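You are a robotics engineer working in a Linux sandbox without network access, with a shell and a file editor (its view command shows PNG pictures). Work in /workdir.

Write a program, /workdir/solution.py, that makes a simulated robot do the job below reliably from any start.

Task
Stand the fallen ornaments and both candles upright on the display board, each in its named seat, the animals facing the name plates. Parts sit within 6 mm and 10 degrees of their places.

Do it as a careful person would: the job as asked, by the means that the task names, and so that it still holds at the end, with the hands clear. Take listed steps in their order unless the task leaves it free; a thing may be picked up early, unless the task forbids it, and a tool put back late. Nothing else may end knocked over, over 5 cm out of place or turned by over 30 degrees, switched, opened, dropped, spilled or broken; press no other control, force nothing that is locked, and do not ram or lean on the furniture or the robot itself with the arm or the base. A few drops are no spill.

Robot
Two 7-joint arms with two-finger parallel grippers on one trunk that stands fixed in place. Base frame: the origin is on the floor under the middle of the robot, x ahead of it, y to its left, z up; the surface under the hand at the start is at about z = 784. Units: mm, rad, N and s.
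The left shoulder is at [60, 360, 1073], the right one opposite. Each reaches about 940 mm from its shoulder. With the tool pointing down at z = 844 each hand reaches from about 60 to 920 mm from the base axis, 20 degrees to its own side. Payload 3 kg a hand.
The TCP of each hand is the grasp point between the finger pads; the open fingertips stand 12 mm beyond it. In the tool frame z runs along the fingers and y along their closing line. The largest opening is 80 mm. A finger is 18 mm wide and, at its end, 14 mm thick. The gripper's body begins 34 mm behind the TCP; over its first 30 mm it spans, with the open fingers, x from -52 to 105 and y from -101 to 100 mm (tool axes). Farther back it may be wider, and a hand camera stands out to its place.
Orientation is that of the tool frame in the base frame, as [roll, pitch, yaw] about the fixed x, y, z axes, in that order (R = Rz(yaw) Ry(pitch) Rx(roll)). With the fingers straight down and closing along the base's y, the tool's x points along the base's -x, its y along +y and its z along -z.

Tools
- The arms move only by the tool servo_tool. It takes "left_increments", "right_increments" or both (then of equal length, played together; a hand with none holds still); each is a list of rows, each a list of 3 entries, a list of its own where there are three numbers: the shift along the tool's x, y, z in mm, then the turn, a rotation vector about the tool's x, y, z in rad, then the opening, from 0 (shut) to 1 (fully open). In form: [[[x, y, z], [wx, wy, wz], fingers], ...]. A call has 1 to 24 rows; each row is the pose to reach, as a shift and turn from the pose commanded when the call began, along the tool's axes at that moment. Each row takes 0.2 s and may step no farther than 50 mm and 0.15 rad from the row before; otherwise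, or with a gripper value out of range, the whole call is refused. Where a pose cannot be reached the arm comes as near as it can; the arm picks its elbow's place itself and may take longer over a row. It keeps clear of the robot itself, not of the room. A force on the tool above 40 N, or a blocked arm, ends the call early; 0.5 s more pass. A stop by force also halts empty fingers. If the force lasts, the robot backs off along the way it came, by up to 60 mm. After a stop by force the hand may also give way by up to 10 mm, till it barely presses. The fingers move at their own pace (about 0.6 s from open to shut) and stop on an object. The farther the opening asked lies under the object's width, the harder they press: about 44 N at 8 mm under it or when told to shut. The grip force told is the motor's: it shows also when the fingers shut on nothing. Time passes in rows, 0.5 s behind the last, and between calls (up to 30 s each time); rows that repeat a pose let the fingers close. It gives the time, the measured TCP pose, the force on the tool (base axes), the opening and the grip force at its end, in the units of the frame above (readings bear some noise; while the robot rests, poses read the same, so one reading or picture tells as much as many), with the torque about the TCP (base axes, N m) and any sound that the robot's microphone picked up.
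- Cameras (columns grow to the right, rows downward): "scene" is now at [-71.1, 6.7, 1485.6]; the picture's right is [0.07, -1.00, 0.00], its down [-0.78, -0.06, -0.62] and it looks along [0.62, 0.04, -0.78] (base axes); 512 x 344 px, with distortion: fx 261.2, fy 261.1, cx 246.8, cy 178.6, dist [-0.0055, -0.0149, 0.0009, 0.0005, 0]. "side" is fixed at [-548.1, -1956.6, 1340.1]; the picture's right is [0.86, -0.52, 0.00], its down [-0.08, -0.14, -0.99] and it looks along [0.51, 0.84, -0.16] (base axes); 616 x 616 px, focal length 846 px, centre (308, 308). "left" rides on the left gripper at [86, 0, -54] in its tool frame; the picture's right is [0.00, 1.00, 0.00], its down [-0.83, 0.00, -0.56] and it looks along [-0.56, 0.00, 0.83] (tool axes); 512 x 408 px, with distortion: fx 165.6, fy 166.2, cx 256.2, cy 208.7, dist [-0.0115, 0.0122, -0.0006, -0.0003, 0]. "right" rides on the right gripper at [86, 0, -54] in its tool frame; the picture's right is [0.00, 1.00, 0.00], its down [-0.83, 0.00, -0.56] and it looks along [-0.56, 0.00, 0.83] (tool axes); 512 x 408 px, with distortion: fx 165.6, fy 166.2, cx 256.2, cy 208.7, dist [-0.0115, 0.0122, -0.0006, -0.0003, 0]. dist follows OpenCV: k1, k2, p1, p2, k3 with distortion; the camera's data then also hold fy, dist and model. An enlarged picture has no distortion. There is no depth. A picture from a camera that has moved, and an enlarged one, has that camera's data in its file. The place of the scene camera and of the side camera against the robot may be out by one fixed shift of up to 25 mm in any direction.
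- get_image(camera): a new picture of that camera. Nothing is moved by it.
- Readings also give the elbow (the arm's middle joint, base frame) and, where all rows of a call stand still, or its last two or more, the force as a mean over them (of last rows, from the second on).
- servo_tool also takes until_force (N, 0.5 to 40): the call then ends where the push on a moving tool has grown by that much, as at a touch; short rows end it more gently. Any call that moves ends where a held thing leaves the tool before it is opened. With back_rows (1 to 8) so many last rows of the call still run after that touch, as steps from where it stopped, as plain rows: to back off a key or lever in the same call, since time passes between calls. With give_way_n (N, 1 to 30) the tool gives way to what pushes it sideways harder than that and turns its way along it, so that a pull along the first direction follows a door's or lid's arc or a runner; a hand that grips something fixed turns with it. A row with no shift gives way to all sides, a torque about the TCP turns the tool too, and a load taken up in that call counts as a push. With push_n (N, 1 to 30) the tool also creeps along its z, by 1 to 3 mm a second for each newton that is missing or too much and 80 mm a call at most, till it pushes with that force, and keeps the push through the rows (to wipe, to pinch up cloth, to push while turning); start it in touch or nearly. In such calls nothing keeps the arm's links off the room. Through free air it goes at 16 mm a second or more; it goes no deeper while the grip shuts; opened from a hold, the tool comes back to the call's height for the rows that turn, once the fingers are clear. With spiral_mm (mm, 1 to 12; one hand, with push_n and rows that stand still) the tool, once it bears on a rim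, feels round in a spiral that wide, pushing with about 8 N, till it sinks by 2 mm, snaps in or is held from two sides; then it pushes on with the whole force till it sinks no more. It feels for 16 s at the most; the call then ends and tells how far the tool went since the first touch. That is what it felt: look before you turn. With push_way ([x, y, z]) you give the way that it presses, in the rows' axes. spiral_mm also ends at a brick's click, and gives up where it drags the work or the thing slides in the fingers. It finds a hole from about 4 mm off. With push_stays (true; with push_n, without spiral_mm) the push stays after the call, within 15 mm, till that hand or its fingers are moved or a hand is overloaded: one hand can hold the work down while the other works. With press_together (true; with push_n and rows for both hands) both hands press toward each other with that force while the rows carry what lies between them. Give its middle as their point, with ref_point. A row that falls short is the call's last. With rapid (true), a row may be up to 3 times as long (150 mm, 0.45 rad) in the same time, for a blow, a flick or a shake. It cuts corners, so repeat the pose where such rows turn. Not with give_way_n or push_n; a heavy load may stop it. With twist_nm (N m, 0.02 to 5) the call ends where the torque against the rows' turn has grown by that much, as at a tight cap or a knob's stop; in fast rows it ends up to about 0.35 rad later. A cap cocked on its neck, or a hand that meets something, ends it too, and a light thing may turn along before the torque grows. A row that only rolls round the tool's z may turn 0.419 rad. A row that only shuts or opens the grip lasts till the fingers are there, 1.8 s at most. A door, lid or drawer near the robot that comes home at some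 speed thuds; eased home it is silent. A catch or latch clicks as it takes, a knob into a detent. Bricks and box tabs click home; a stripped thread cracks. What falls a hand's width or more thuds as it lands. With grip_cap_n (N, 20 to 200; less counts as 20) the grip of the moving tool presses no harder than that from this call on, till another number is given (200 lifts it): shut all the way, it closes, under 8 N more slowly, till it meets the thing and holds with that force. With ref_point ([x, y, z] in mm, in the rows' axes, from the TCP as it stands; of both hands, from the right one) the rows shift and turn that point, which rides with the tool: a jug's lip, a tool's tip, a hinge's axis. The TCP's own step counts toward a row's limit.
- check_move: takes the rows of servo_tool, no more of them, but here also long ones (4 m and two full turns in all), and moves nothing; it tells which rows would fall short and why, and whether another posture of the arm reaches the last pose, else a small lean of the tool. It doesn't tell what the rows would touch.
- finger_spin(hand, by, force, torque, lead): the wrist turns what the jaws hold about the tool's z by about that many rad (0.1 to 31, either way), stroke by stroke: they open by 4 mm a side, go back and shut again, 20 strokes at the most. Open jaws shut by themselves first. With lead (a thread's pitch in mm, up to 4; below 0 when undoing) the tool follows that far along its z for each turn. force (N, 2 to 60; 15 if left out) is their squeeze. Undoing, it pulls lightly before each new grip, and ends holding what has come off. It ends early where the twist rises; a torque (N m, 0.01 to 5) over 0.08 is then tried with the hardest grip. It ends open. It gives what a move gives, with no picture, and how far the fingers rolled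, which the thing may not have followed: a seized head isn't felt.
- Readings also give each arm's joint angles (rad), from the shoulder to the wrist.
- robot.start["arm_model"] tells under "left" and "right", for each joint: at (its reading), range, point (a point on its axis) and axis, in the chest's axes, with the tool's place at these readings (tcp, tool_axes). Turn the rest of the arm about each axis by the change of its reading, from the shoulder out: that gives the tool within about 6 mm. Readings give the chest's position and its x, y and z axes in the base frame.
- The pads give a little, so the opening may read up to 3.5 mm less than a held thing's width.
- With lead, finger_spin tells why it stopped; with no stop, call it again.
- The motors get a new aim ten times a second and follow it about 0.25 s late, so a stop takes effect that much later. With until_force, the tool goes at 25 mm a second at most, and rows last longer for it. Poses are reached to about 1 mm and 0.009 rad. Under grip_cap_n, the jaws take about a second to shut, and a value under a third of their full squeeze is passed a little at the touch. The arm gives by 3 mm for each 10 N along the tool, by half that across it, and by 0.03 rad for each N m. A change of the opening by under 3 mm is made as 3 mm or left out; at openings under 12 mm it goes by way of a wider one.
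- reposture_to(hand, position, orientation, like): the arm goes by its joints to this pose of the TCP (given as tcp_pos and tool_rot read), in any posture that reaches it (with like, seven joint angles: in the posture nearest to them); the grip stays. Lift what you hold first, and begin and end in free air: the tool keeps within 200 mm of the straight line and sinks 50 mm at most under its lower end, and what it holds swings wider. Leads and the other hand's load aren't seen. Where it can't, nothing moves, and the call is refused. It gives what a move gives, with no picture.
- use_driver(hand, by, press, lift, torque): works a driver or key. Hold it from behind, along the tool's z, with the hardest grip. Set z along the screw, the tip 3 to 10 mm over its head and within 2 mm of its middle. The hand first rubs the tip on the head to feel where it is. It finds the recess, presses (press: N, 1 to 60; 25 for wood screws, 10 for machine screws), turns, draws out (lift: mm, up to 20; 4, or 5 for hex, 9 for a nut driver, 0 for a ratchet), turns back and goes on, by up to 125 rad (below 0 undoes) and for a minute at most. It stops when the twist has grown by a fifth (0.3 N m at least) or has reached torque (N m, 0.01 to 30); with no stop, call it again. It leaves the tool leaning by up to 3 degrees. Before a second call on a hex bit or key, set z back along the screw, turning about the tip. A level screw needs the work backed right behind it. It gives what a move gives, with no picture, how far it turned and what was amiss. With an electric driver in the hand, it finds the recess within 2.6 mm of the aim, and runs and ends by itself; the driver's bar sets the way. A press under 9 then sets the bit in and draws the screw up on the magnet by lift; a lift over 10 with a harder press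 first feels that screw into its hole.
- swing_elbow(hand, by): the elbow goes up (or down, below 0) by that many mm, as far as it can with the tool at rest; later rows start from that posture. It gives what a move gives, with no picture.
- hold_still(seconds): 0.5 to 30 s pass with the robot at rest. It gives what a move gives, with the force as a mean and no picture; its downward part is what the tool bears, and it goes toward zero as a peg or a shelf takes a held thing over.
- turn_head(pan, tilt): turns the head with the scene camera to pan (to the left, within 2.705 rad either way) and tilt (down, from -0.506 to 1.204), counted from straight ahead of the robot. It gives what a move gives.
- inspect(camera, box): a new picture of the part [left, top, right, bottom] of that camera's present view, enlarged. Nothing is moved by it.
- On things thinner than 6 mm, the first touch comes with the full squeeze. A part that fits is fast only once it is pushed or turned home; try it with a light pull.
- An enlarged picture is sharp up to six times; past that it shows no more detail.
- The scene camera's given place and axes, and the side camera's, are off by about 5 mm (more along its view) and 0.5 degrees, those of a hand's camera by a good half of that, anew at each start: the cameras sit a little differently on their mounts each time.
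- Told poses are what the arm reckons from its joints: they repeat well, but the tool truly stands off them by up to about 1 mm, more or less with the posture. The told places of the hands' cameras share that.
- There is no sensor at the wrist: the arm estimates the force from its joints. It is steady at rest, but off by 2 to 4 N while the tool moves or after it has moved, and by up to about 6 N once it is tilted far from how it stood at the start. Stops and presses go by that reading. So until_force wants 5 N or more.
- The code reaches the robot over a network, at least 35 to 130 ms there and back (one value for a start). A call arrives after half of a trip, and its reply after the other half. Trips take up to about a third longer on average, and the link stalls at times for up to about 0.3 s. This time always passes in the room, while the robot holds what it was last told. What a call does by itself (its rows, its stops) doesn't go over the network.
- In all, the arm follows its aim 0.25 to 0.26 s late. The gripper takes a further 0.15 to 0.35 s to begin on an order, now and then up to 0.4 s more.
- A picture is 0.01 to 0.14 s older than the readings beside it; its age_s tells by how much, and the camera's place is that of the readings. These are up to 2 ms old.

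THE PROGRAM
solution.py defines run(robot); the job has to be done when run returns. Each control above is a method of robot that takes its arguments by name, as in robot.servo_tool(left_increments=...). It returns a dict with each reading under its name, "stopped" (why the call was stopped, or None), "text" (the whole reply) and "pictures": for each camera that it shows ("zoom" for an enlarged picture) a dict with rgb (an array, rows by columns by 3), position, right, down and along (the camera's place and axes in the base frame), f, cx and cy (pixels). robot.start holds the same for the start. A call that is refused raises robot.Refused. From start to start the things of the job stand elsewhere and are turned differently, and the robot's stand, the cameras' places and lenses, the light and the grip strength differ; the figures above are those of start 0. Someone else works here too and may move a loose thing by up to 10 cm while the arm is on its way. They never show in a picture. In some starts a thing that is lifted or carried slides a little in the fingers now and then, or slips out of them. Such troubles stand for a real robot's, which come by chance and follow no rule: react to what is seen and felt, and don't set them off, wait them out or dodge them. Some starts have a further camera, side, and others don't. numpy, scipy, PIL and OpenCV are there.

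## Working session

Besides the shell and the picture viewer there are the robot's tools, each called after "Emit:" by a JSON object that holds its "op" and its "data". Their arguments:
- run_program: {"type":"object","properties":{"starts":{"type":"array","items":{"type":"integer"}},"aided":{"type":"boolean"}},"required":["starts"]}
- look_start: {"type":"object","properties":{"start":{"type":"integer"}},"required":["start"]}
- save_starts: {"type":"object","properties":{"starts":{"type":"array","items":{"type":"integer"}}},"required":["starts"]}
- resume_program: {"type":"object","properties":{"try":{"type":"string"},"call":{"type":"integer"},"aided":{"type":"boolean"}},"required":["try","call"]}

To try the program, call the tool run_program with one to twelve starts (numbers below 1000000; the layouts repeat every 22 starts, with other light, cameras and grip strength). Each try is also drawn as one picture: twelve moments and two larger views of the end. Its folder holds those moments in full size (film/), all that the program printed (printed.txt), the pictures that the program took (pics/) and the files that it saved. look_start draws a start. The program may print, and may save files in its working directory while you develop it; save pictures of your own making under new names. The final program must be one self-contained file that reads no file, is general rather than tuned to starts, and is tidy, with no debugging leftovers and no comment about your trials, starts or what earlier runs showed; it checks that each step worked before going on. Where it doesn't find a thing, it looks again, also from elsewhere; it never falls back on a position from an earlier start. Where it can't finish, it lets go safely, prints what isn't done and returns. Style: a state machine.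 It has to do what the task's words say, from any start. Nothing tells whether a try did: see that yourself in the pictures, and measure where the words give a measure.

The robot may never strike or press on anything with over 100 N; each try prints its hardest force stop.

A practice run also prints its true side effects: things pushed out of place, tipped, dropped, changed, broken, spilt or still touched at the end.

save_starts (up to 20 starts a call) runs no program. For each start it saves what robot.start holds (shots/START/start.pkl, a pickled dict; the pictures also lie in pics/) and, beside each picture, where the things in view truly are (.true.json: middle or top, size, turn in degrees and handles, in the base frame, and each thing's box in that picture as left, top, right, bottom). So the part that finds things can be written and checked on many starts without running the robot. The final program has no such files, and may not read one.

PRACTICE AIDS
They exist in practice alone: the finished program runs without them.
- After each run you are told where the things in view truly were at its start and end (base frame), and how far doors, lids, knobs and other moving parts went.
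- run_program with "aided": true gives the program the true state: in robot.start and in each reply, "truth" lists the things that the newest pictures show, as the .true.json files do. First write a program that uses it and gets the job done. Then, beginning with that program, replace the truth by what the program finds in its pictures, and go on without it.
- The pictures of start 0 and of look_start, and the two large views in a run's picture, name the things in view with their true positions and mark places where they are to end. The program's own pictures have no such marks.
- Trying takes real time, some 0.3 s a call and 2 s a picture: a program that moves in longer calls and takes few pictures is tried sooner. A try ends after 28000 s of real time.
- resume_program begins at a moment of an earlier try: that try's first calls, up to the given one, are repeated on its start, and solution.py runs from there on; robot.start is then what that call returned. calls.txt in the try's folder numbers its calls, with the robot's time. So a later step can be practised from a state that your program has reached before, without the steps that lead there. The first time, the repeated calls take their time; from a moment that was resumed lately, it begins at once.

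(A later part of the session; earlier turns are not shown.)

```bash
cd /workdir && cat src/35_shapes.py src/36_room.py
```

```text
# ------------------------------------------------------- the things of the job

ONE, PAIR, ROUND, SQUARE = range(4)
ALL_ROUND = range(0, 360, 10)
SIDE_RESTS = ((0, 0), (88, 0), (-88, 0), (113, -4), (-113, -4), (180, -6), (0, 40))


class Grasp:
    """A tool pose in a thing's own frame, with the width that the fingers meet there and what using it costs."""

    def __init__(self, tool, width, cost=0.0):
        self.tool, self.width, self.cost = tool, width, cost
        self.opening = min(OPENING, 4 * math.ceil((width + 10) / 4))
        self.lean = math.acos(np.clip(-tool[2, 2], -1, 1)) / DEG

    def headroom(self):
        """How far the hand stays above the ground when the thing stands upright."""
        balls = move_balls(self.tool, np.vstack([Gripper.at(self.opening).points, WRIST_BALLS]))
        return (balls[:, 2] - balls[:, 3]).min()


class Shape:
    """A thing's form. Each part is the hull of some spheres (x, y, z, radius) and has one colour.

    The origin is the middle of the footprint, z is up and x is where an animal looks. Rests are the
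    (roll, pitch) at which it can lie; the sign is the colour that it is spotted by. A grip is a point,
    a closing line, the angles about that line to come from, and a cost. A disc (z, radius, up or down)
    is a pale round face.
    """

    def __init__(self, parts, sign, rests, grips, folds=1, foliage=(), discs=()):
        self.sign, self.grips, self.folds, self.leafy = sign, grips, folds, bool(foliage)
        self.rests = [turn(Y, pitch) @ turn(X, roll) for roll, pitch in rests]
        self.discs = discs
        self.foliage = np.array(foliage, float).reshape(-1, 4)
        self.parts, balls = [], [self.foliage]
        for colour, kind, spheres in parts:
            spheres = np.array(spheres, float)
            if kind in (ONE, PAIR):
                for side in (1, -1)[:1 + kind]:
                    self.parts.append((colour, spheres * (1, side, 1, 1)))
                    balls += [self.strung(a, b) for a, b in itertools.combinations_with_replacement(self.parts[-1][1], 2)]
            else:
                self.parts.append((colour, np.vstack([self.ring(sphere, kind, 32 if kind == ROUND else 4) for sphere in spheres])))
                balls.append(self.packed(spheres[0], spheres[-1], kind))
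        self.spheres = np.vstack([spheres for _, spheres in self.parts])
        self.balls = np.unique(np.vstack(balls).round(2), axis=0)
        low, high = (self.spheres[:, :3] - self.spheres[:, 3:]).min(0), (self.spheres[:, :3] + self.spheres[:, 3:]).max(0)
        self.centre, self.radius, self.height = (low + high) / 2, np.linalg.norm(high - low) / 2, high[2]
        self.least_width = (high - low).min()
        marked = np.vstack([self.foliage] + [spheres for colour, spheres in self.parts if colour == sign])
        self.sign_centre = np.average(marked[:, :3], 0, marked[:, 3] ** 2)

    @staticmethod
    def strung(a, b):
        return np.linspace(a, b, 1 + math.ceil(np.linalg.norm((a - b)[:3]) / max(5, 0.8 * min(a[3], b[3]))))

    @staticmethod
    def ring(sphere, kind, count):
        angles = (np.arange(count) / count + 1 / 8) * 2 * math.pi
        around = np.column_stack([np.cos(angles), np.sin(angles)])
        if kind == SQUARE:
            around /= np.abs(around).max(1, keepdims=True)
        return np.hstack([around * sphere[0], np.tile(sphere[2:], (count, 1))])

    def packed(self, bottom, top, kind, radius=7.0):
        """Balls that line the walls of a round or square part."""
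        bottom, top = [np.array([x + r - radius, 0, z + end * (r - radius), radius])
                       for (x, _, z, r), end in ((bottom, -1), (top, 1))]
        if top[2] < bottom[2]:
            return np.zeros((0, 4))
        layers = np.linspace(bottom, top, 2 + int((top[2] - bottom[2]) / 12))
        return np.vstack([self.ring(layer, kind, 8 if top[0] < 13 else 16) for layer in layers])

    def silhouettes(self, local, count):
        """Each part's silhouette for an eye that sees the thing at this pose: corners and supporting lines."""
        angles = np.arange(count) * 2 * math.pi / count
        ways = np.column_stack([np.cos(angles), np.sin(angles)])
        centres, radii = apply(local, self.spheres[:, :3]), self.spheres[:, 3:]
        along, depth = centres[:, :2] @ ways.T, np.maximum(centres[:, 2:], radii + 1)
        reach = (along * depth + radii * np.sqrt(along ** 2 + depth ** 2 - radii ** 2)) / (depth ** 2 - radii ** 2)
        ends = np.cumsum([0] + [len(spheres) for _, spheres in self.parts])
        outermost = np.array([first + reach[first:end].argmax(0) for first, end in zip(ends, ends[1:])])
        lines = reach[outermost, np.arange(count)]
        normals = unit(np.dstack([np.broadcast_to(ways, lines.shape + (2,)), -lines]))
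        return centres[outermost] + normals * radii[outermost], lines, ways

    def outline(self, frame, eye, spacing=1.5):
        """Points on the outline as seen from the eye, their outward normals and the part that each belongs to."""
        sight = looking(eye, apply(frame, self.centre))
        corners, lines, ways = self.silhouettes(inverse(sight) @ frame, 48)
        sides = (np.roll(corners, -1, 1) - corners).reshape(-1, 3)
        normals = np.cross(sides, unit(corners.reshape(-1, 3)))
        lengths = np.linalg.norm(normals, axis=1)
        ends = np.cumsum(lengths)
        stations = np.arange(spacing / 2, ends[-1], spacing)
        side = np.searchsorted(ends, stations)
        points = corners.reshape(-1, 3)[side] + sides[side] * (1 - (ends[side] - stations) / lengths[side])[:, None]
        part = side // len(ways)
        outside = (((points[:, :2] / points[:, 2:]) @ ways.T)[:, None] - lines).max(2) * points[:, 2:]
        outside[np.arange(len(points)), part] = 1
        free = outside.min(1) > 0.05
        pieces = [(apply(sight, points[free]), unit(normals[side[free]]) @ sight[:3, :3].T, part[free])]
        for rim in self.disc_rims(frame, eye):
            across = unit(np.cross(np.roll(rim, -1, 0) - np.roll(rim, 1, 0), rim - eye))
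            pieces.append((rim, across, np.full(len(rim), len(self.parts))))
        return [np.concatenate(column) for column in zip(*pieces)]

    def disc_rims(self, frame, eye):
        """The rims of the discs that face the eye."""
        own = apply(inverse(frame), eye)
        return [apply(frame, self.ring((radius, 0, z, 0), ROUND, 48)[:, :3])
                for z, radius, facing in self.discs if unit(own - Z * z)[2] * facing > 0.2]

    def lowest(self, frame):
        """Height of the lowest point, foliage aside."""
        return float((apply(frame, self.spheres[:, :3])[:, 2] - self.spheres[:, 3]).min())

    def resting(self, rotation, place):
        """The pose with this rotation that has its centre over a place on the ground."""
        frame = pose(rotation, np.asarray(place, float) - rotation @ self.centre)
        return shifted(frame, Z * (place[2] - self.lowest(frame)))

    def variants(self, frame):
        """All poses that cannot be told from this one."""
        count = 1 if self.leafy else self.folds
        return np.array([frame @ pose(turn(Z, 360 * k / count)) for k in range(count)])

    def grasps(self):
        """All ways to grip along the grips that keep the hand clear of the thing."""
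        found = []
        for point, closing, angles, cost in self.grips:
            across = unit(np.cross(closing, np.cross(-Z if abs(closing[2]) < 0.7 else Y, closing)))
            for angle, flip, shallow in itertools.product(angles, (1, -1), (0, 3.5)):
                tool = backed(tool_pose(point, turn(closing, angle) @ across, closing * flip), PAD_MIDDLE + shallow)
                balls = move_balls(inverse(tool), self.balls)
                outside = np.maximum(np.abs(balls[:, [0, 2]] - (0, PAD_MIDDLE)) - 9, 0)
                bulge = balls[:, 3] ** 2 - (outside ** 2).sum(1)
                sides, bulge = balls[bulge > 0, 1], np.sqrt(bulge[bulge > 0])
                if not len(sides):
                    continue
                low, high = (sides - bulge).min(), (sides + bulge).max()
                grasp = Grasp(tool @ pose(None, Y * (low + high) / 2), high - low, cost + shallow / 20)
                balls[:, 1] -= (low + high) / 2
                swept = np.vstack([balls + (0, 0, back, 0) for back in (0, 8, 16, 28)])
                slack = (Gripper.at(grasp.opening).boxes.distance(swept[:, :3]) - swept[:, 3]).min()
                pinched = (Gripper.at(grasp.width + 1).boxes.distance(balls[:, :3]) - balls[:, 3]).min()
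                if slack > 1.5 and pinched > -0.5 and abs(low + high) < 10:
                    grasp.cost += max(0, 4 - slack) / 3
                    found.append(grasp)
        return found


def animal_grips(hip, waist, shoulder, height):
    """By the flanks, or from back to belly between the legs."""
    flanks = [((x, 0, height), Y, ALL_ROUND, abs(x - waist) / 60) for x in np.linspace(hip, shoulder, 5)]
    return flanks + [((waist, 0, height), turn(X, roll) @ Z, ALL_ROUND, abs(roll) / 100) for roll in range(-40, 41, 10)]


def pot_grips():
    """From each of the four sides, almost level, under the leaves."""
    return [(turn(Z, yaw) @ (-19.5, 0, z), turn(Z, yaw) @ Y, (-90, -84, -78), (62 - z) / 100)
            for yaw in range(0, 360, 90) for z in (24, 30, 40, 62)]


SHAPES = {
    "lion": Shape([
        ("ochre", ONE, [(-19.5, 0, 37.3, 10.8), (17.1, 0, 38.1, 13.6), (-27.7, 0, 39.8, 4.0)]),
        ("brown", ONE, [(31.0, 0, 45.4, 15.6)]),
        ("ochre", ONE, [(43.1, 0, 46.5, 9.1), (53.3, 0, 42.3, 4.8)]),
        ("ochre", PAIR, [(-21.4, 9.9, 29.1, 5.4), (-21.0, 9.8, 4.4, 4.0)]),
        ("ochre", PAIR, [(21.1, 9.6, 30.0, 5.4), (21.1, 9.4, 4.4, 4.0)]),
        ("ochre", ONE, [(-30.4, 0, 42.3, 1.5), (-41.4, 0, 21.8, 2.5)])],
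        "ochre", SIDE_RESTS, animal_grips(-23, 0, 8, 36)),
    "panda": Shape([
        ("white", ONE, [(-15.3, 0, 35.0, 15.4), (7.4, 0, 35.9, 16.2)]),
        ("black", ONE, [(19.5, 0, 35.4, 16.8)]),
        ("white", ONE, [(42.0, 0, 40.4, 12.9), (52.5, 0, 37.3, 6.3), (37.2, 0, 40.0, 11.0)]),
        ("black", PAIR, [(41.8, 8.1, 53.1, 3.3)]),
        ("black", PAIR, [(-18.8, 9.4, 23.9, 6.8), (-19.2, 9.4, 6.0, 5.4)]),
        ("black", PAIR, [(19.7, 9.6, 28.0, 7.5), (19.3, 9.6, 6.0, 5.4)]),
        ("black", ONE, [(-10.8, 0, 28.2, 9.8), (13.2, 0, 28.2, 9.7)])],
        "black", SIDE_RESTS, animal_grips(-21, 0, 24, 35)),
    "rhino": Shape([
        ("slate", ONE, [(-17.2, 0, 36.9, 16.2), (19.1, 0, 37.1, 17.3)]),
        ("slate", ONE, [(31.8, 0, 36.5, 12.6), (54.1, 0, 28.8, 7.4)]),
        ("slate", ONE, [(56.8, 0, 34.9, 3.4), (62.8, 0, 48.7, 0.9)]),
        ("slate", PAIR, [(36.2, 6.5, 50.7, 1.8)]),
        ("slate", PAIR, [(-19.9, 11.0, 30.6, 8.5), (-20.1, 11.1, 6.3, 5.8)]),
        ("slate", PAIR, [(19.9, 10.9, 31.0, 8.6), (20.0, 11.1, 6.3, 5.8)]),
        ("slate", ONE, [(-33.1, 0, 42.2, 2.0), (-37.2, 0, 28.3, 1.8)])],
        "slate", SIDE_RESTS, animal_grips(-23, 0, 23, 35)),
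    "tiger": Shape([
        ("orange", ONE, [(-28.3, 0, 40.2, 12.5), (13.8, 0, 37.4, 14.0)]),
        ("orange", PAIR, [(19.5, 5.1, 50.6, 6.9), (18.8, 9.0, 33.0, 7.0)]),
        ("orange", ONE, [(28.6, 0, 38.5, 13.5), (45.5, 0, 40.7, 10.3)]),
        ("orange", ONE, [(53.3, 0, 41.4, 13.4), (65.8, 0, 35.2, 6.2)]),
        ("orange", PAIR, [(45.4, 12.2, 56.3, 3.4), (48.0, 8.0, 50.0, 3.6)]),
        ("orange", PAIR, [(18.5, 9.0, 32.9, 6.7), (23.1, 8.8, 5.0, 3.7)]),
        ("orange", PAIR, [(23.5, 8.6, 4.0, 4.0), (28.1, 8.3, 3.0, 2.8)]),
        ("orange", ONE, [(-29.3, 7.6, 38.0, 8.9), (-22.5, 9.3, 21.1, 5.8)]),
        ("orange", ONE, [(-23.1, 10.0, 20.9, 4.5), (-30.1, 9.5, 13.9, 3.5), (-29.6, 10.2, 4.0, 4.0)]),
        ("orange", ONE, [(-29.2, 9.9, 4.0, 4.0), (-22.9, 9.5, 3.4, 3.4)]),
        ("orange", ONE, [(-29.9, -8.2, 37.9, 10.4), (-26.5, -9.6, 22.7, 5.5)]),
        ("orange", ONE, [(-26.6, -9.8, 22.2, 4.4), (-35.9, -10.7, 13.9, 3.3), (-34.6, -10.0, 3.9, 3.9)]),
        ("orange", ONE, [(-34.5, -9.7, 4.1, 4.1), (-28.0, -10.1, 3.4, 3.2)]),
        ("orange", ONE, [(-40.2, 0, 44.9, 2.8), (-47.3, 0, 38.2, 2.7)]),
        ("orange", ONE, [(-47.2, 0, 38.0, 2.4), (-53.9, 0, 18.3, 2.4)]),
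        ("orange", ONE, [(-53.5, 0, 17.7, 2.1), (-64.7, 0, 13.2, 2.2)])],
        "orange", SIDE_RESTS, animal_grips(-30, -3, 23, 38)),
    "candle": Shape(
        [("gold", ROUND, [(21.5, 0, 2.5, 2.5), (24.7, 0, 61.2, 0.5)])],
        "gold", ((0, 0), (-88, 0), (180, 0)),
        [((0, 0, z), X, ALL_ROUND, abs(z - 33) / 40) for z in (31, 40, 47)] + [((0, 0, 31), Z, (0,), 1.0)],
        folds=24, discs=((0, 15.3, -1), (61.7, 24.6, 1))),
    "spray": Shape([
        ("green", SQUARE, [(15.9, 0, 1.5, 1.5), (16.1, 0, 28.0, 1.5)]),
        ("white", SQUARE, [(16.1, 0, 30.0, 1.5), (16.1, 0, 79.2, 1.5)]),
        ("grey", ROUND, [(10.9, 0, 82.0, 1.2), (10.1, 0, 105.8, 2.0)])],
        "green", ((0, 0), (90, 0)),
        [((0, 0, z), X, ALL_ROUND, abs(z - 46) / 60) for z in (46, 58, 69)] + [((0, 0, 96), X, (0,), 0.6)], folds=4),
    "flowers": Shape(
        [("white", SQUARE, [(24.0, 0, 3.0, 3.0), (33.2, 0, 78.0, 3.0)])],
        "leaf", ((0, 0), (0, 84)), pot_grips(), folds=4,
        foliage=[(-50, -10, 94, 18), (-2, -36, 98, 18), (10, 0, 114, 33), (-86, -4, 131, 36), (-42, 16, 132, 52),
                 (-34, 64, 138, 29), (-86, -56, 142, 24), (-142, -36, 150, 20), (-34, -88, 154, 27), (-30, -4, 162, 63),
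                 (-96, 12, 168, 48), (-2, -36, 182, 50), (-90, -72, 194, 36), (-106, -136, 198, 27), (-58, -100, 210, 42),
                 (-58, 48, 210, 40), (-16, -114, 222, 42), (-22, 0, 226, 74), (-86, -160, 234, 23), (-134, -144, 240, 36),
                 (-46, -12, 238, 58), (18, -60, 242, 39), (18, 84, 262, 23), (-76, -128, 270, 30), (2, -44, 270, 56),
                 (10, -120, 274, 21), (-18, -32, 282, 49), (26, -76, 298, 40), (34, 62, 302, 32), (18, 0, 294, 44)]),
}

# The air freshener at the back is no part of the job, but the hands must keep clear of it.
FRESHENER = Shape([("white", ROUND, [(37, 0, 3, 3), (39, 0, 68, 3), (33, 0, 208, 3)])], "white", ((0, 0),), [])
FRESHENER.balls = Shape.strung(np.array([0, 0, 20, 50]), np.array([0, 0, 185, 48]))


# ---------------------------------------------- the board and the room round it
# Places are in the board's frame: origin in the middle of its top, x away from the name plates.

TABLE_HEIGHT = 784.0
BOARD_HALF = np.array([65.0, 340.0])
BOARD_THICKNESS = 17.0
POCKET_DEPTH, FELT_DEPTH = 6.0, 3.2
PLATE_X, PLATE_Z, PLATE_HALF = -51.8, 1.0, np.array([9.5, 34.6])
SEAT_X = 11.1
TABLE_LOW, TABLE_HIGH = np.array([-333.0, -369.0]), np.array([417.0, 385.0])
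FURNITURE = (
    ((*TABLE_LOW, -800), (417, 1200, -BOARD_THICKNESS)),                      # table
    ((*-BOARD_HALF, -BOARD_THICKNESS), (*BOARD_HALF, 0)),                     # board
    ((409, -1500, -800), (700, 1500, 1500)),                                  # wall
    ((-28, 377, -20), (417, 513, 1500)),                                      # pillar
    ((-90, 505, -20), (417, 1200, 1500)),                                     # other people's things
    ((200, -1500, -800), (417, -480, 1500)))                                  # dresser and curtain
BEHIND_BOARD = ((70, -480, -20), (417, 385, 205))
ROBOT_STAND = ((-400, -500, 0), (170, 500, 742))                              # in the base frame


class Seat:
    def __init__(self, name, y, length, width):
        self.name, self.centre, self.half = name, np.array([SEAT_X, y, 0.0]), np.array([length, width]) / 2
        self.round = name == "candle"

    def poses(self, board):
        """The ways in which its thing may stand in it; an animal has one, facing the name plate."""
        folds = SHAPES[self.name].folds
        return np.array([board @ pose(turn(Z, 180 + 360 * k / folds), self.centre - Z * POCKET_DEPTH) for k in range(folds)])


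SEATS = [Seat("spray", 291.1, 38.9, 38.9), Seat("panda", 207.7, 54.9, 36.4), Seat("rhino", 124.3, 57.9, 39.4),
         Seat("candle", 40.8, 53.4, 53.4), Seat("candle", -42.7, 53.4, 53.4), Seat("lion", -124.2, 57.4, 31.4),
         Seat("tiger", -201.8, 88.4, 33.4), Seat("flowers", -297.6, 59.9, 59.9)]
```

```bash
cd /workdir && cat src/40_hand.py src/50_camera.py src/52_board.py
```

```text
# -------------------------------------------------------------------- motion

TRAVEL_MARGIN = 22.0
TOUCH_N = 7.0
GRIP_N = 35.0


class Hand:
    """One arm with its gripper: readings, planned travel and guarded straight moves."""

    def __init__(self, cell, name):
        start = cell.robot.start
        self.cell, self.name = cell, name
        self.arm = Arm(start["arm_model"][name], pose(np.array(start["chest axes"]).T, start["chest position"]))
        self.fingers = min(1.0, start[name + "_width"] / OPENING)
        self.load = None
        self.load_pose = None
        self.random = np.random.default_rng(0)
        joints, costs = self.arm.postures(hanging((310, math.copysign(420, self.arm.shoulder[1]), 1080))[None])
        self.home = joints[0, costs[0].argmin()]

    def reading(self, key):
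        return self.cell.readings[f"{self.name}_{key}"]

    @property
    def tool(self):
        return pose(Rotation.from_euler("xyz", self.reading("tool_rot")).as_matrix(), self.reading("tcp_pos"))

    @property
    def joints(self):
        return np.array(self.reading("joint angles"))

    @property
    def width(self):
        return self.reading("width")

    @property
    def other(self):
        return self.cell.hands[HANDS[1 - HANDS.index(self.name)]]

    def load_balls(self):
        return move_balls(self.load_pose, self.load.shape.balls) if self.load else None

    def solid(self, joints=None, opening=None, gripper=True):
        """Boxes and balls of this arm, as an obstacle to the other one."""
        tools, links = self.arm.outline((self.joints if joints is None else joints)[None])
        balls = [links[0], self.arm.column, move_balls(tools[0], WRIST_BALLS)]
        if not gripper:
            return [], balls
        if self.load:
            balls.append(move_balls(tools[0], self.load_balls()))
        return Gripper.at(self.width if opening is None else opening).boxes.moved(tools[0]), balls

    def gap(self, joints, obstacles, opening, load=None):
        """Clearance of the whole arm and of a load (balls in the tool frame) at each posture."""
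        tools, links = self.arm.outline(joints)
        gap = np.minimum(obstacles.hand_gap(tools, opening), obstacles.ball_gap(links))
        gap = np.minimum(gap, ball_gaps(move_balls(tools, Gripper.at(opening).points[::3]), self.arm.column))
        if load is not None:
            load = move_balls(tools, load)
            own = [ball_gaps(one[None], np.vstack([arm[:-4], self.arm.column]))[0] for one, arm in zip(load, links)]
            gap = np.minimum(gap, np.minimum(obstacles.ball_gap(load), own))
        return gap

    def way_free(self, a, b, obstacles, margin):
        joints = np.linspace(a, b, int(np.abs(b - a).max() / 0.045) + 2)
        load = self.load_balls()
        return all(self.gap(part, obstacles, self.width, load).min() >= margin
                   for part in (joints[2::5], joints) if len(part))

    def detours(self, start, goal, count, spread):
        """Postures that put the tool above or beside its straight way."""
        mix = np.clip(self.random.uniform(-0.2, 1.2, (count, 1)), 0, 1)
        joints = start + (goal - start) * mix + self.random.normal(0, spread, (count, 7))
        tools = self.arm.outline(np.vstack([start, goal, joints]))[0]
        offsets = self.random.uniform((-200, -120, 0), (80, 120, 300), (count, 3)) * self.random.random((count, 1)) ** 0.7
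        tools[2:, :3, 3] = tools[0, :3, 3] + (tools[1, :3, 3] - tools[0, :3, 3]) * mix + offsets
        joints, found = self.arm.refine(tools[2:], joints, 12, False)
        return joints[found]

    def find_way(self, goal, obstacles):
        """Postures to pass on a clear way to the goal: a lazily checked road map."""
        start, load = self.joints, self.load_balls()
        ends = self.gap(np.array([start, goal]), obstacles, self.width, load)
        margin = min(TRAVEL_MARGIN, ends.min() - 0.25 * abs(ends.min()) - 1)
        if self.way_free(start, goal, obstacles, margin):
            return [goal]
        for count, spread in ((50, 0.05), (120, 0.25), (240, 0.6)):
            nodes = np.vstack([start, goal, self.detours(start, goal, count, spread)])
            gaps = self.gap(nodes, obstacles, self.width, load)
            usable = (gaps > margin + 3) | (np.arange(len(nodes)) < 2)
            nodes, toll = nodes[usable], np.maximum(0, 50 - gaps[usable]) / 100
            height = self.arm.outline(nodes)[0][:, 2, 3]
            toll += (height - height.min()) / (250 if self.load else 1000)
            length = cdist(*[nodes * (1.5, 1.5, 1, 1.2, 0.7, 0.7, 0.4)] * 2) + 0.2 + (toll[:, None] + toll[None]) / 2
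            checked = set()
            for _ in range(3 * count):
                total, before = dijkstra(length, indices=0, return_predecessors=True)
                if not np.isfinite(total[1]):
                    break
                way = [1]
                while way[0] != 0:
                    way.insert(0, before[way[0]])
                for a, b in zip(way, way[1:]):
                    if (a, b) not in checked and not self.way_free(nodes[a], nodes[b], obstacles, margin):
                        length[a, b] = length[b, a] = 0
                        break
                    checked.add((a, b))
                else:
                    return list(nodes[way[1:]])
        raise Trouble(f"no clear way for the {self.name} hand")

    def hops(self, a, b):
        """Splits a way in joint space until the tool stays near the straight line of each piece."""
        places = self.arm.outline(np.linspace(a, b, 11))[0][:, :3, 3]
        astray = np.linalg.norm(places - np.linspace(places[0], places[-1], 11), axis=1).max()
        if astray < 130 and places[:, 2].min() > places[[0, -1], 2].min() - 30:
            return [b]
        return self.hops(a, (a + b) / 2) + self.hops((a + b) / 2, b)

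    def travel(self, goal, tool=None, obstacles=None):
        """Goes through free air to a posture."""
        way = [self.joints] + self.find_way(goal, obstacles or self.cell.obstacles(self))
        stops = [hop for a, b in zip(way, way[1:]) for hop in self.hops(a, b)]
        tools = self.arm.outline(np.array(stops))[0]
        if tool is not None:
            tools[-1] = tool
        for joints, target in zip(stops, tools):
            reply = self.cell.call("reposture_to", hand=self.name, position=target[:3, 3].tolist(), like=joints.tolist(),
                                   orientation=Rotation.from_matrix(target[:3, :3]).as_euler("xyz").tolist())
            self.check(reply)
            if difference(self.tool, target)[0] > 8:
                raise Trouble(f"the {self.name} hand did not arrive")

    def park(self):
        if np.abs(self.joints - self.home).max() > 0.15:
            self.travel(self.home)

    def check(self, reply):
        if self.load and self.width < 0.5 * self.load.shape.least_width:
            raise Trouble(f"the {self.load.name} slipped out of the {self.name} hand")
        if reply["stopped"]:
            raise Trouble(reply["stopped"])

    def line(self, target, step=25.0, touch=None):
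        """Moves straight to the target. With touch (N) it ends at a touch, and then returns True."""
        options = {"until_force": touch} if touch else {}
        while True:
            change = inverse(self.tool) @ target
            shift, spin = change[:3, 3], rotvec(change[:3, :3])
            count = max(1, math.ceil(max(np.linalg.norm(shift) / step, np.linalg.norm(spin) / 0.1)))
            rows = [[(shift * k / count).tolist(), (spin * k / count).tolist(), self.fingers]
                    for k in range(1, min(count, 24) + 1)]
            reply = self.cell.call("servo_tool", **{self.name + "_increments": rows}, **options)
            if touch and "as much as was asked" in (reply["stopped"] or ""):
                self.check({"stopped": None})
                return True
            self.check(reply)
            if count <= 24:
                break
        distance, angle = difference(self.tool, target)
        if distance > 6 or angle > 3:
            raise Trouble(f"the {self.name} hand fell short")
        return False

    def settle(self, target):
        """Moves straight to the target and takes out the error that remains."""
        for _ in range(3):
            distance, angle = difference(self.tool, target)
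            if distance < 0.35 and angle < 0.25:
                break
            self.line(target)

    def open(self, opening):
        self.fingers = float(np.clip(opening / OPENING, 0, 1))
        for _ in range(3):
            if abs(self.width - self.fingers * OPENING) > 2:
                self.cell.call("servo_tool", **{self.name + "_increments": [[[0, 0, 0], [0, 0, 0], self.fingers]]})

    def shut(self):
        self.fingers = 0.0
        for _ in range(3):
            self.cell.call("servo_tool", grip_cap_n=GRIP_N, **{self.name + "_increments": [[[0, 0, 0], [0, 0, 0], 0.0]]})
            if self.reading("gripper_force") > 0.5 * GRIP_N:
                break
        return self.width


# ------------------------------------------------------------------- cameras

# A tone is (brightness against the picture's median, redness, blueness), all logarithmic: mean and spread.
TABLE_TONE = np.array([0, 0.01, -0.11])
COLOURS = {
    "ochre": ((-0.3, 0.27, -0.75), (0.5, 0.08, 0.18)), "brown": ((-0.9, 0.43, -0.45), (0.4, 0.09, 0.13)),
    "gold": ((-0.1, 0.25, -0.68), (0.6, 0.12, 0.22)), "orange": ((-0.1, 0.76, -0.85), (0.5, 0.17, 0.2)),
    "green": ((-0.3, -0.42, -0.23), (0.45, 0.09, 0.09)), "slate": ((-0.35, -0.09, 0.05), (0.4, 0.045, 0.05)),
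    "black": ((-1.3, -0.02, -0.02), (0.3, 0.07, 0.07)), "white": ((0.4, -0.04, -0.01), (0.45, 0.035, 0.04)),
    "grey": ((-0.4, -0.05, -0.01), (0.4, 0.035, 0.04)), "leaf": ((-0.7, -0.35, -0.6), (0.6, 0.2, 0.3)),
    "pale": ((0.5, 0.01, -0.1), (0.4, 0.06, 0.12))}
SURROUNDINGS = (
    ((0, 0.01, -0.1), (0.45, 0.035, 0.045)),      # table and tray
    ((-0.2, 0.22, -0.18), (0.4, 0.08, 0.07)),     # wood
    ((-0.4, -0.2, -0.12), (0.4, 0.06, 0.05)),     # felt
    ((0.5, 0.08, -0.32), (0.4, 0.05, 0.08)),      # name plates
    ((0, 0, -0.2), (1.5, 0.8, 0.8)))              # anything else


def camera_frame(picture):
    axes = np.array([picture["right"], picture["down"], picture["along"]]).T
    return pose(Rotation.from_matrix(axes).as_matrix(), picture["position"])


class View:
    """An undistorted picture, with the parts of the robot that stood in its way."""

    def __init__(self, camera, picture, boxes, balls):
        self.camera, self.boxes, self.balls = camera, Boxes(boxes), balls
        self.told = camera_frame(picture)
        self.focal, self.middle = picture["f"], np.array([picture["cx"], picture["cy"]]) - 0.5
        self.size = np.array(picture["rgb"].shape[1::-1])
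        red, green, blue = np.log(cv2.GaussianBlur(picture["rgb"].astype(np.float32), (0, 0), 0.8) + 10).transpose(2, 0, 1)
        self.tones = np.dstack([(red + green + blue) / 3, red - green, blue - green])
        self.tints = {}

    def tint(self, colour):
        """The chance that each pixel shows this colour and not the surroundings."""
        def likelihood(mean, spread):
            return np.exp(-0.5 * (((tones - mean) / spread) ** 2).sum(2)) / np.prod(spread)

        if colour not in self.tints:
            tones = cv2.resize(self.tones, None, fx=0.5, fy=0.5, interpolation=cv2.INTER_AREA) - self.camera.cast
            tones[..., 0] -= np.median(tones[..., 0])
            tones = np.maximum(tones, (-1.4, -0.7, -0.9))
            own = likelihood(*COLOURS[colour])
            chance = own / (own + sum(likelihood(*other) for other in SURROUNDINGS))
            self.tints[colour] = cv2.resize(chance.astype(np.float32), tuple(self.size))
        return self.tints[colour]

    @property
    def frame(self):
        return self.told @ self.camera.error

    @property
    def eye(self):
        return self.frame[:3, 3]

    @property
    def distance(self):
        """About how far off the table is in the middle of the picture."""
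        return (self.eye[2] - TABLE_HEIGHT - 20) / max(-self.frame[2, 2], 0.4)

    def pixels(self, points):
        seen = apply(inverse(self.frame), points.reshape(-1, 3))
        pixels = seen[:, :2] / np.maximum(seen[:, 2:], 1e-3) * self.focal + self.middle
        return pixels.reshape(points.shape[:-1] + (2,))

    def inside(self, points):
        pixels = self.pixels(points)
        return ((pixels > 1) & (pixels < self.size - 2)).all(-1)

    def sample(self, image, points):
        """The image's values at a grid of points (rows, columns, 3)."""
        pixels = np.clip(self.pixels(points), -9, 9999).astype(np.float32)
        return cv2.remap(image, pixels[..., 0], pixels[..., 1], cv2.INTER_LINEAR, borderMode=cv2.BORDER_REPLICATE)

    def sees(self, points, screens=()):
        """Which points are in the picture and hidden neither by the robot nor by the given balls."""
        flat, eye = points.reshape(-1, 3), self.eye
        hidden = screened(eye, flat, np.vstack([self.balls, *screens])) | self.boxes.cut(eye, flat, 1.5)
        return (self.inside(flat) & ~hidden).reshape(points.shape[:-1])

    def edges(self, points, normals, reach, signed=None):
        """How far along each normal the nearest clear edge lies, and how clear it is (0 to 1).

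        Without 'signed' any change of tone counts; with it, only a rise of that mix of the tones.
        """
        pixel = np.linalg.norm(points - self.eye, axis=1).mean() / self.focal
        step = max(0.2, pixel / 2)
        count = math.ceil(reach / step) + 4
        offsets = np.arange(-count, count + 1) * step
        rays = points[:, None] + normals[:, None] * offsets[:, None]
        slopes = ndimage.gaussian_filter1d(self.sample(self.tones, rays), 2, axis=1, order=1) * 5
        if signed is None:
            strength = np.linalg.norm(slopes * (1, 2.5, 2), axis=2)
        else:
            strength = np.maximum(np.einsum("nsk,nk->ns", slopes, signed), 0)
        best = (strength * np.exp(-0.5 * (offsets / reach) ** 2))[:, 4:-4].argmax(1) + 4
        before, peak, after = (strength[np.arange(len(points)), best + k] for k in (-1, 0, 1))
        found = offsets[best] + step * np.clip(0.5 * (before - after) / np.minimum(before - 2 * peak + after, -1e-9), -1, 1)
        usable = self.inside(rays[:, [0, -1]]).all(1) & (np.abs(found) < reach)
        return found, np.minimum(peak / 0.15, 1) * usable


class Camera:
    """The head's camera or a hand's, with the error of its mount as far as that is known."""

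    def __init__(self, cell, name):
        self.cell, self.name, self.hand = cell, name, cell.hands.get(name)
        self.error, self.cast = np.eye(4), np.zeros(3)
        self.adopt(cell.robot.start["pictures"][name])

    def adopt(self, picture):
        self.mount = inverse(self.hand.tool) @ camera_frame(picture) if self.hand else camera_frame(picture)
        self.focal, self.middle = picture["f"], np.array([picture["cx"], picture["cy"]])
        self.size = np.array(picture["rgb"].shape[1::-1])

    @property
    def frame(self):
        return (self.hand.tool @ self.mount if self.hand else self.mount) @ self.error

    def look(self, balls=None):
        """An enlarged picture of the given balls, or the whole picture."""
        low, high = np.zeros(2), self.size
        if balls is not None:
            balls = move_balls(inverse(self.frame), np.array(balls, float).reshape(-1, 4))
            rim = (balls[:, None, :3] + balls[:, None, 3:] * np.vstack([np.eye(3), -np.eye(3)])).reshape(-1, 3)
            pixels = np.clip(rim[:, :2] / np.maximum(rim[:, 2:], 5) * self.focal + self.middle, 0, self.size)
            half = self.size * max(1 / 12, (np.ptp(pixels, axis=0) / self.size).max() / 2)
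            middle = np.clip((pixels.min(0) + pixels.max(0)) / 2, half, self.size - half)
            low, high = middle - half, middle + half
        reply = self.cell.call("inspect", camera=self.name, box=[int(round(edge)) for edge in (*low, *high)])
        boxes, balls = [], []
        for hand in self.cell.hands.values():
            gripper = Gripper.at(hand.width)
            boxes += (gripper.in_view if hand is self.hand else gripper.boxes).moved(hand.tool)
            balls += hand.solid(gripper=False)[1]
        return View(self, reply["pictures"]["zoom"], boxes, np.vstack(balls))


def sensitivity(frame, points, normals):
    """How far each point moves along its normal for a small twist in the given frame."""
    normals = normals @ frame[:3, :3]
    return np.hstack([normals, np.cross(apply(inverse(frame), points), normals)])


def robust(offsets, clearness, reach, worth):
    """Weights for the edges of one picture, which together count as so many independent ones."""
    weights = clearness / (1 + (offsets / (0.35 * reach)) ** 2)
    return np.sqrt(weights * min(1.0, worth / max(weights.sum(), 1e-9)))


# --------------------------------------------------------- finding the board

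WOOD_RISES, LIGHT_FALLS = np.array([0, 2.0, 0]), np.array([-0.6, 0, 0])


def border(centre, half, is_round=False):
    """Points on the border of a rectangle or circle of the board, with their outward normals."""
    if is_round:
        angles = np.arange(40) * math.pi / 20
        normals = np.column_stack([np.cos(angles), np.sin(angles), 0 * angles])
        return centre + normals * half[0], normals
    sides = [(normal, along * t) for normal, along in ((X, Y), (-X, Y), (Y, X), (-Y, X)) for t in np.linspace(-0.75, 0.75, 10)]
    normals, spread = np.array(sides).transpose(1, 0, 2)
    return centre + (normals + spread) * (*half, 0), normals


def board_edges(board, eye, seats=SEATS):
    """Borders of the name plates and of the felt that shows in the seats: points, normals and kinds of edge."""
    points, normals, kinds = [], [], []
    for seat in seats:
        rim, outward = border(seat.centre, seat.half, seat.round)
        wall_shows = ((apply(inverse(board), eye) - rim) * outward).sum(1) < 0
        plate, around = border(np.array([PLATE_X, seat.centre[1], PLATE_Z]), PLATE_HALF)
        points += [rim - np.outer(wall_shows, Z * FELT_DEPTH), plate]
        normals += [outward, around]
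        kinds += [WOOD_RISES] * len(rim) + [LIGHT_FALLS] * len(plate)
    points, normals = apply(board, np.vstack(points)), np.vstack(normals) @ board[:3, :3].T
    return points, unit(np.cross(np.cross(Z, normals), eye - points)), np.array(kinds)


def match_board(view, near, reach, yaws, cell_size):
    """The board's frame where its drawing fits the picture best, and the correlation there."""
    def grid(half):
        x, y = np.meshgrid(*[np.arange(-n, n + 1) * cell_size for n in (half // cell_size)], indexing="ij")
        return np.dstack([x, y, 0 * x])

    drawn = grid(BOARD_HALF + 14)
    drawing = np.zeros(drawn.shape[:2] + (2,), np.float32)
    drawing[(np.abs(drawn[..., :2]) < BOARD_HALF).all(2)] = (0.4, 0.2)
    for seat in SEATS:
        offset = (drawn - seat.centre)[..., :2] / seat.half
        drawing[np.linalg.norm(offset, 2 if seat.round else np.inf, axis=2) < 1] = (-0.2, 0)
        drawing[(np.abs(drawn[..., :2] - (PLATE_X, seat.centre[1])) < PLATE_HALF).all(2)] = (0.1, 0.35)
    ground, best = grid(BOARD_HALF + 14 + reach), (-1, None)
    for yaw in yaws:
        frame = near @ pose(turn(Z, yaw))
        points = apply(frame, ground.reshape(-1, 3)).reshape(ground.shape)
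        seen = view.inside(points).astype(np.float32)
        tones = view.sample(view.tones, points)
        tones = np.dstack([tones[..., 1], -tones[..., 2] - 0.1]) * seen[..., None]
        product, energy, drawn_energy = (cv2.matchTemplate(a, b, cv2.TM_CCORR) for a, b in (
            (tones, drawing), ((tones ** 2).sum(2), np.ones_like(drawing[..., 0])), (seen, (drawing ** 2).sum(2))))
        scores = product / np.sqrt(np.abs(energy * drawn_energy) + 0.01 * (drawing ** 2).sum() ** 2)
        row, column = np.unravel_index(scores.argmax(), scores.shape)
        if scores.max() > best[0]:
            best = scores.max(), frame @ pose(None, ground[row, column] - drawn[0, 0])
    return best[1], best[0]


def calibrate(board, views, board_play, camera_play, screens=()):
    """Fits the board's frame and the cameras' errors to the edges in all views.

    A play says how far (mm, then rad) each is expected to be off. Returns the board and the share of edges met.
    """
    cameras = list(dict.fromkeys(view.camera for view in views))
    before = [camera.error for camera in cameras]
    plays = np.concatenate([board_play] + [camera_play] * len(cameras) + [(0.6,) * 3 + (0.0003,) * 3] * len(views))
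    first, change = board, np.zeros(len(plays))
    for reach in (8, 5, 3, 2, 2, 1.5):
        rows, wanted, met = [np.diag(1 / plays)], [-change / plays], []
        for number, view in enumerate(views):
            points, normals, kinds = board_edges(board, view.eye)
            seen = view.sees(points, screens)
            if seen.sum() < 20:
                continue
            points, normals = points[seen], normals[seen]
            offsets, clearness = view.edges(points, normals, reach, kinds[seen])
            row = np.zeros((len(points), len(plays)))
            row[:, :6] = sensitivity(board, points, normals)
            own = 6 * (1 + len(cameras) + number)
            for column in (6 + 6 * cameras.index(view.camera), own):
                row[:, column:column + 6] = -sensitivity(view.frame, points, normals)
            offsets -= row[:, own:own + 6] @ change[own:own + 6]
            weights = robust(offsets, clearness, reach, 80) / 0.3
            rows.append(row * weights[:, None])
            wanted.append(offsets * weights)
            met.append((clearness > 0.5) & (np.abs(offsets) < 1))
        change += np.linalg.lstsq(np.vstack(rows), np.concatenate(wanted), rcond=None)[0]
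        board = first @ twist(change[:6])
        for camera, error, part in zip(cameras, before, change[6:].reshape(-1, 6)):
            camera.error = error @ twist(part)
    return board, np.concatenate(met).mean() if met else 0.0
```

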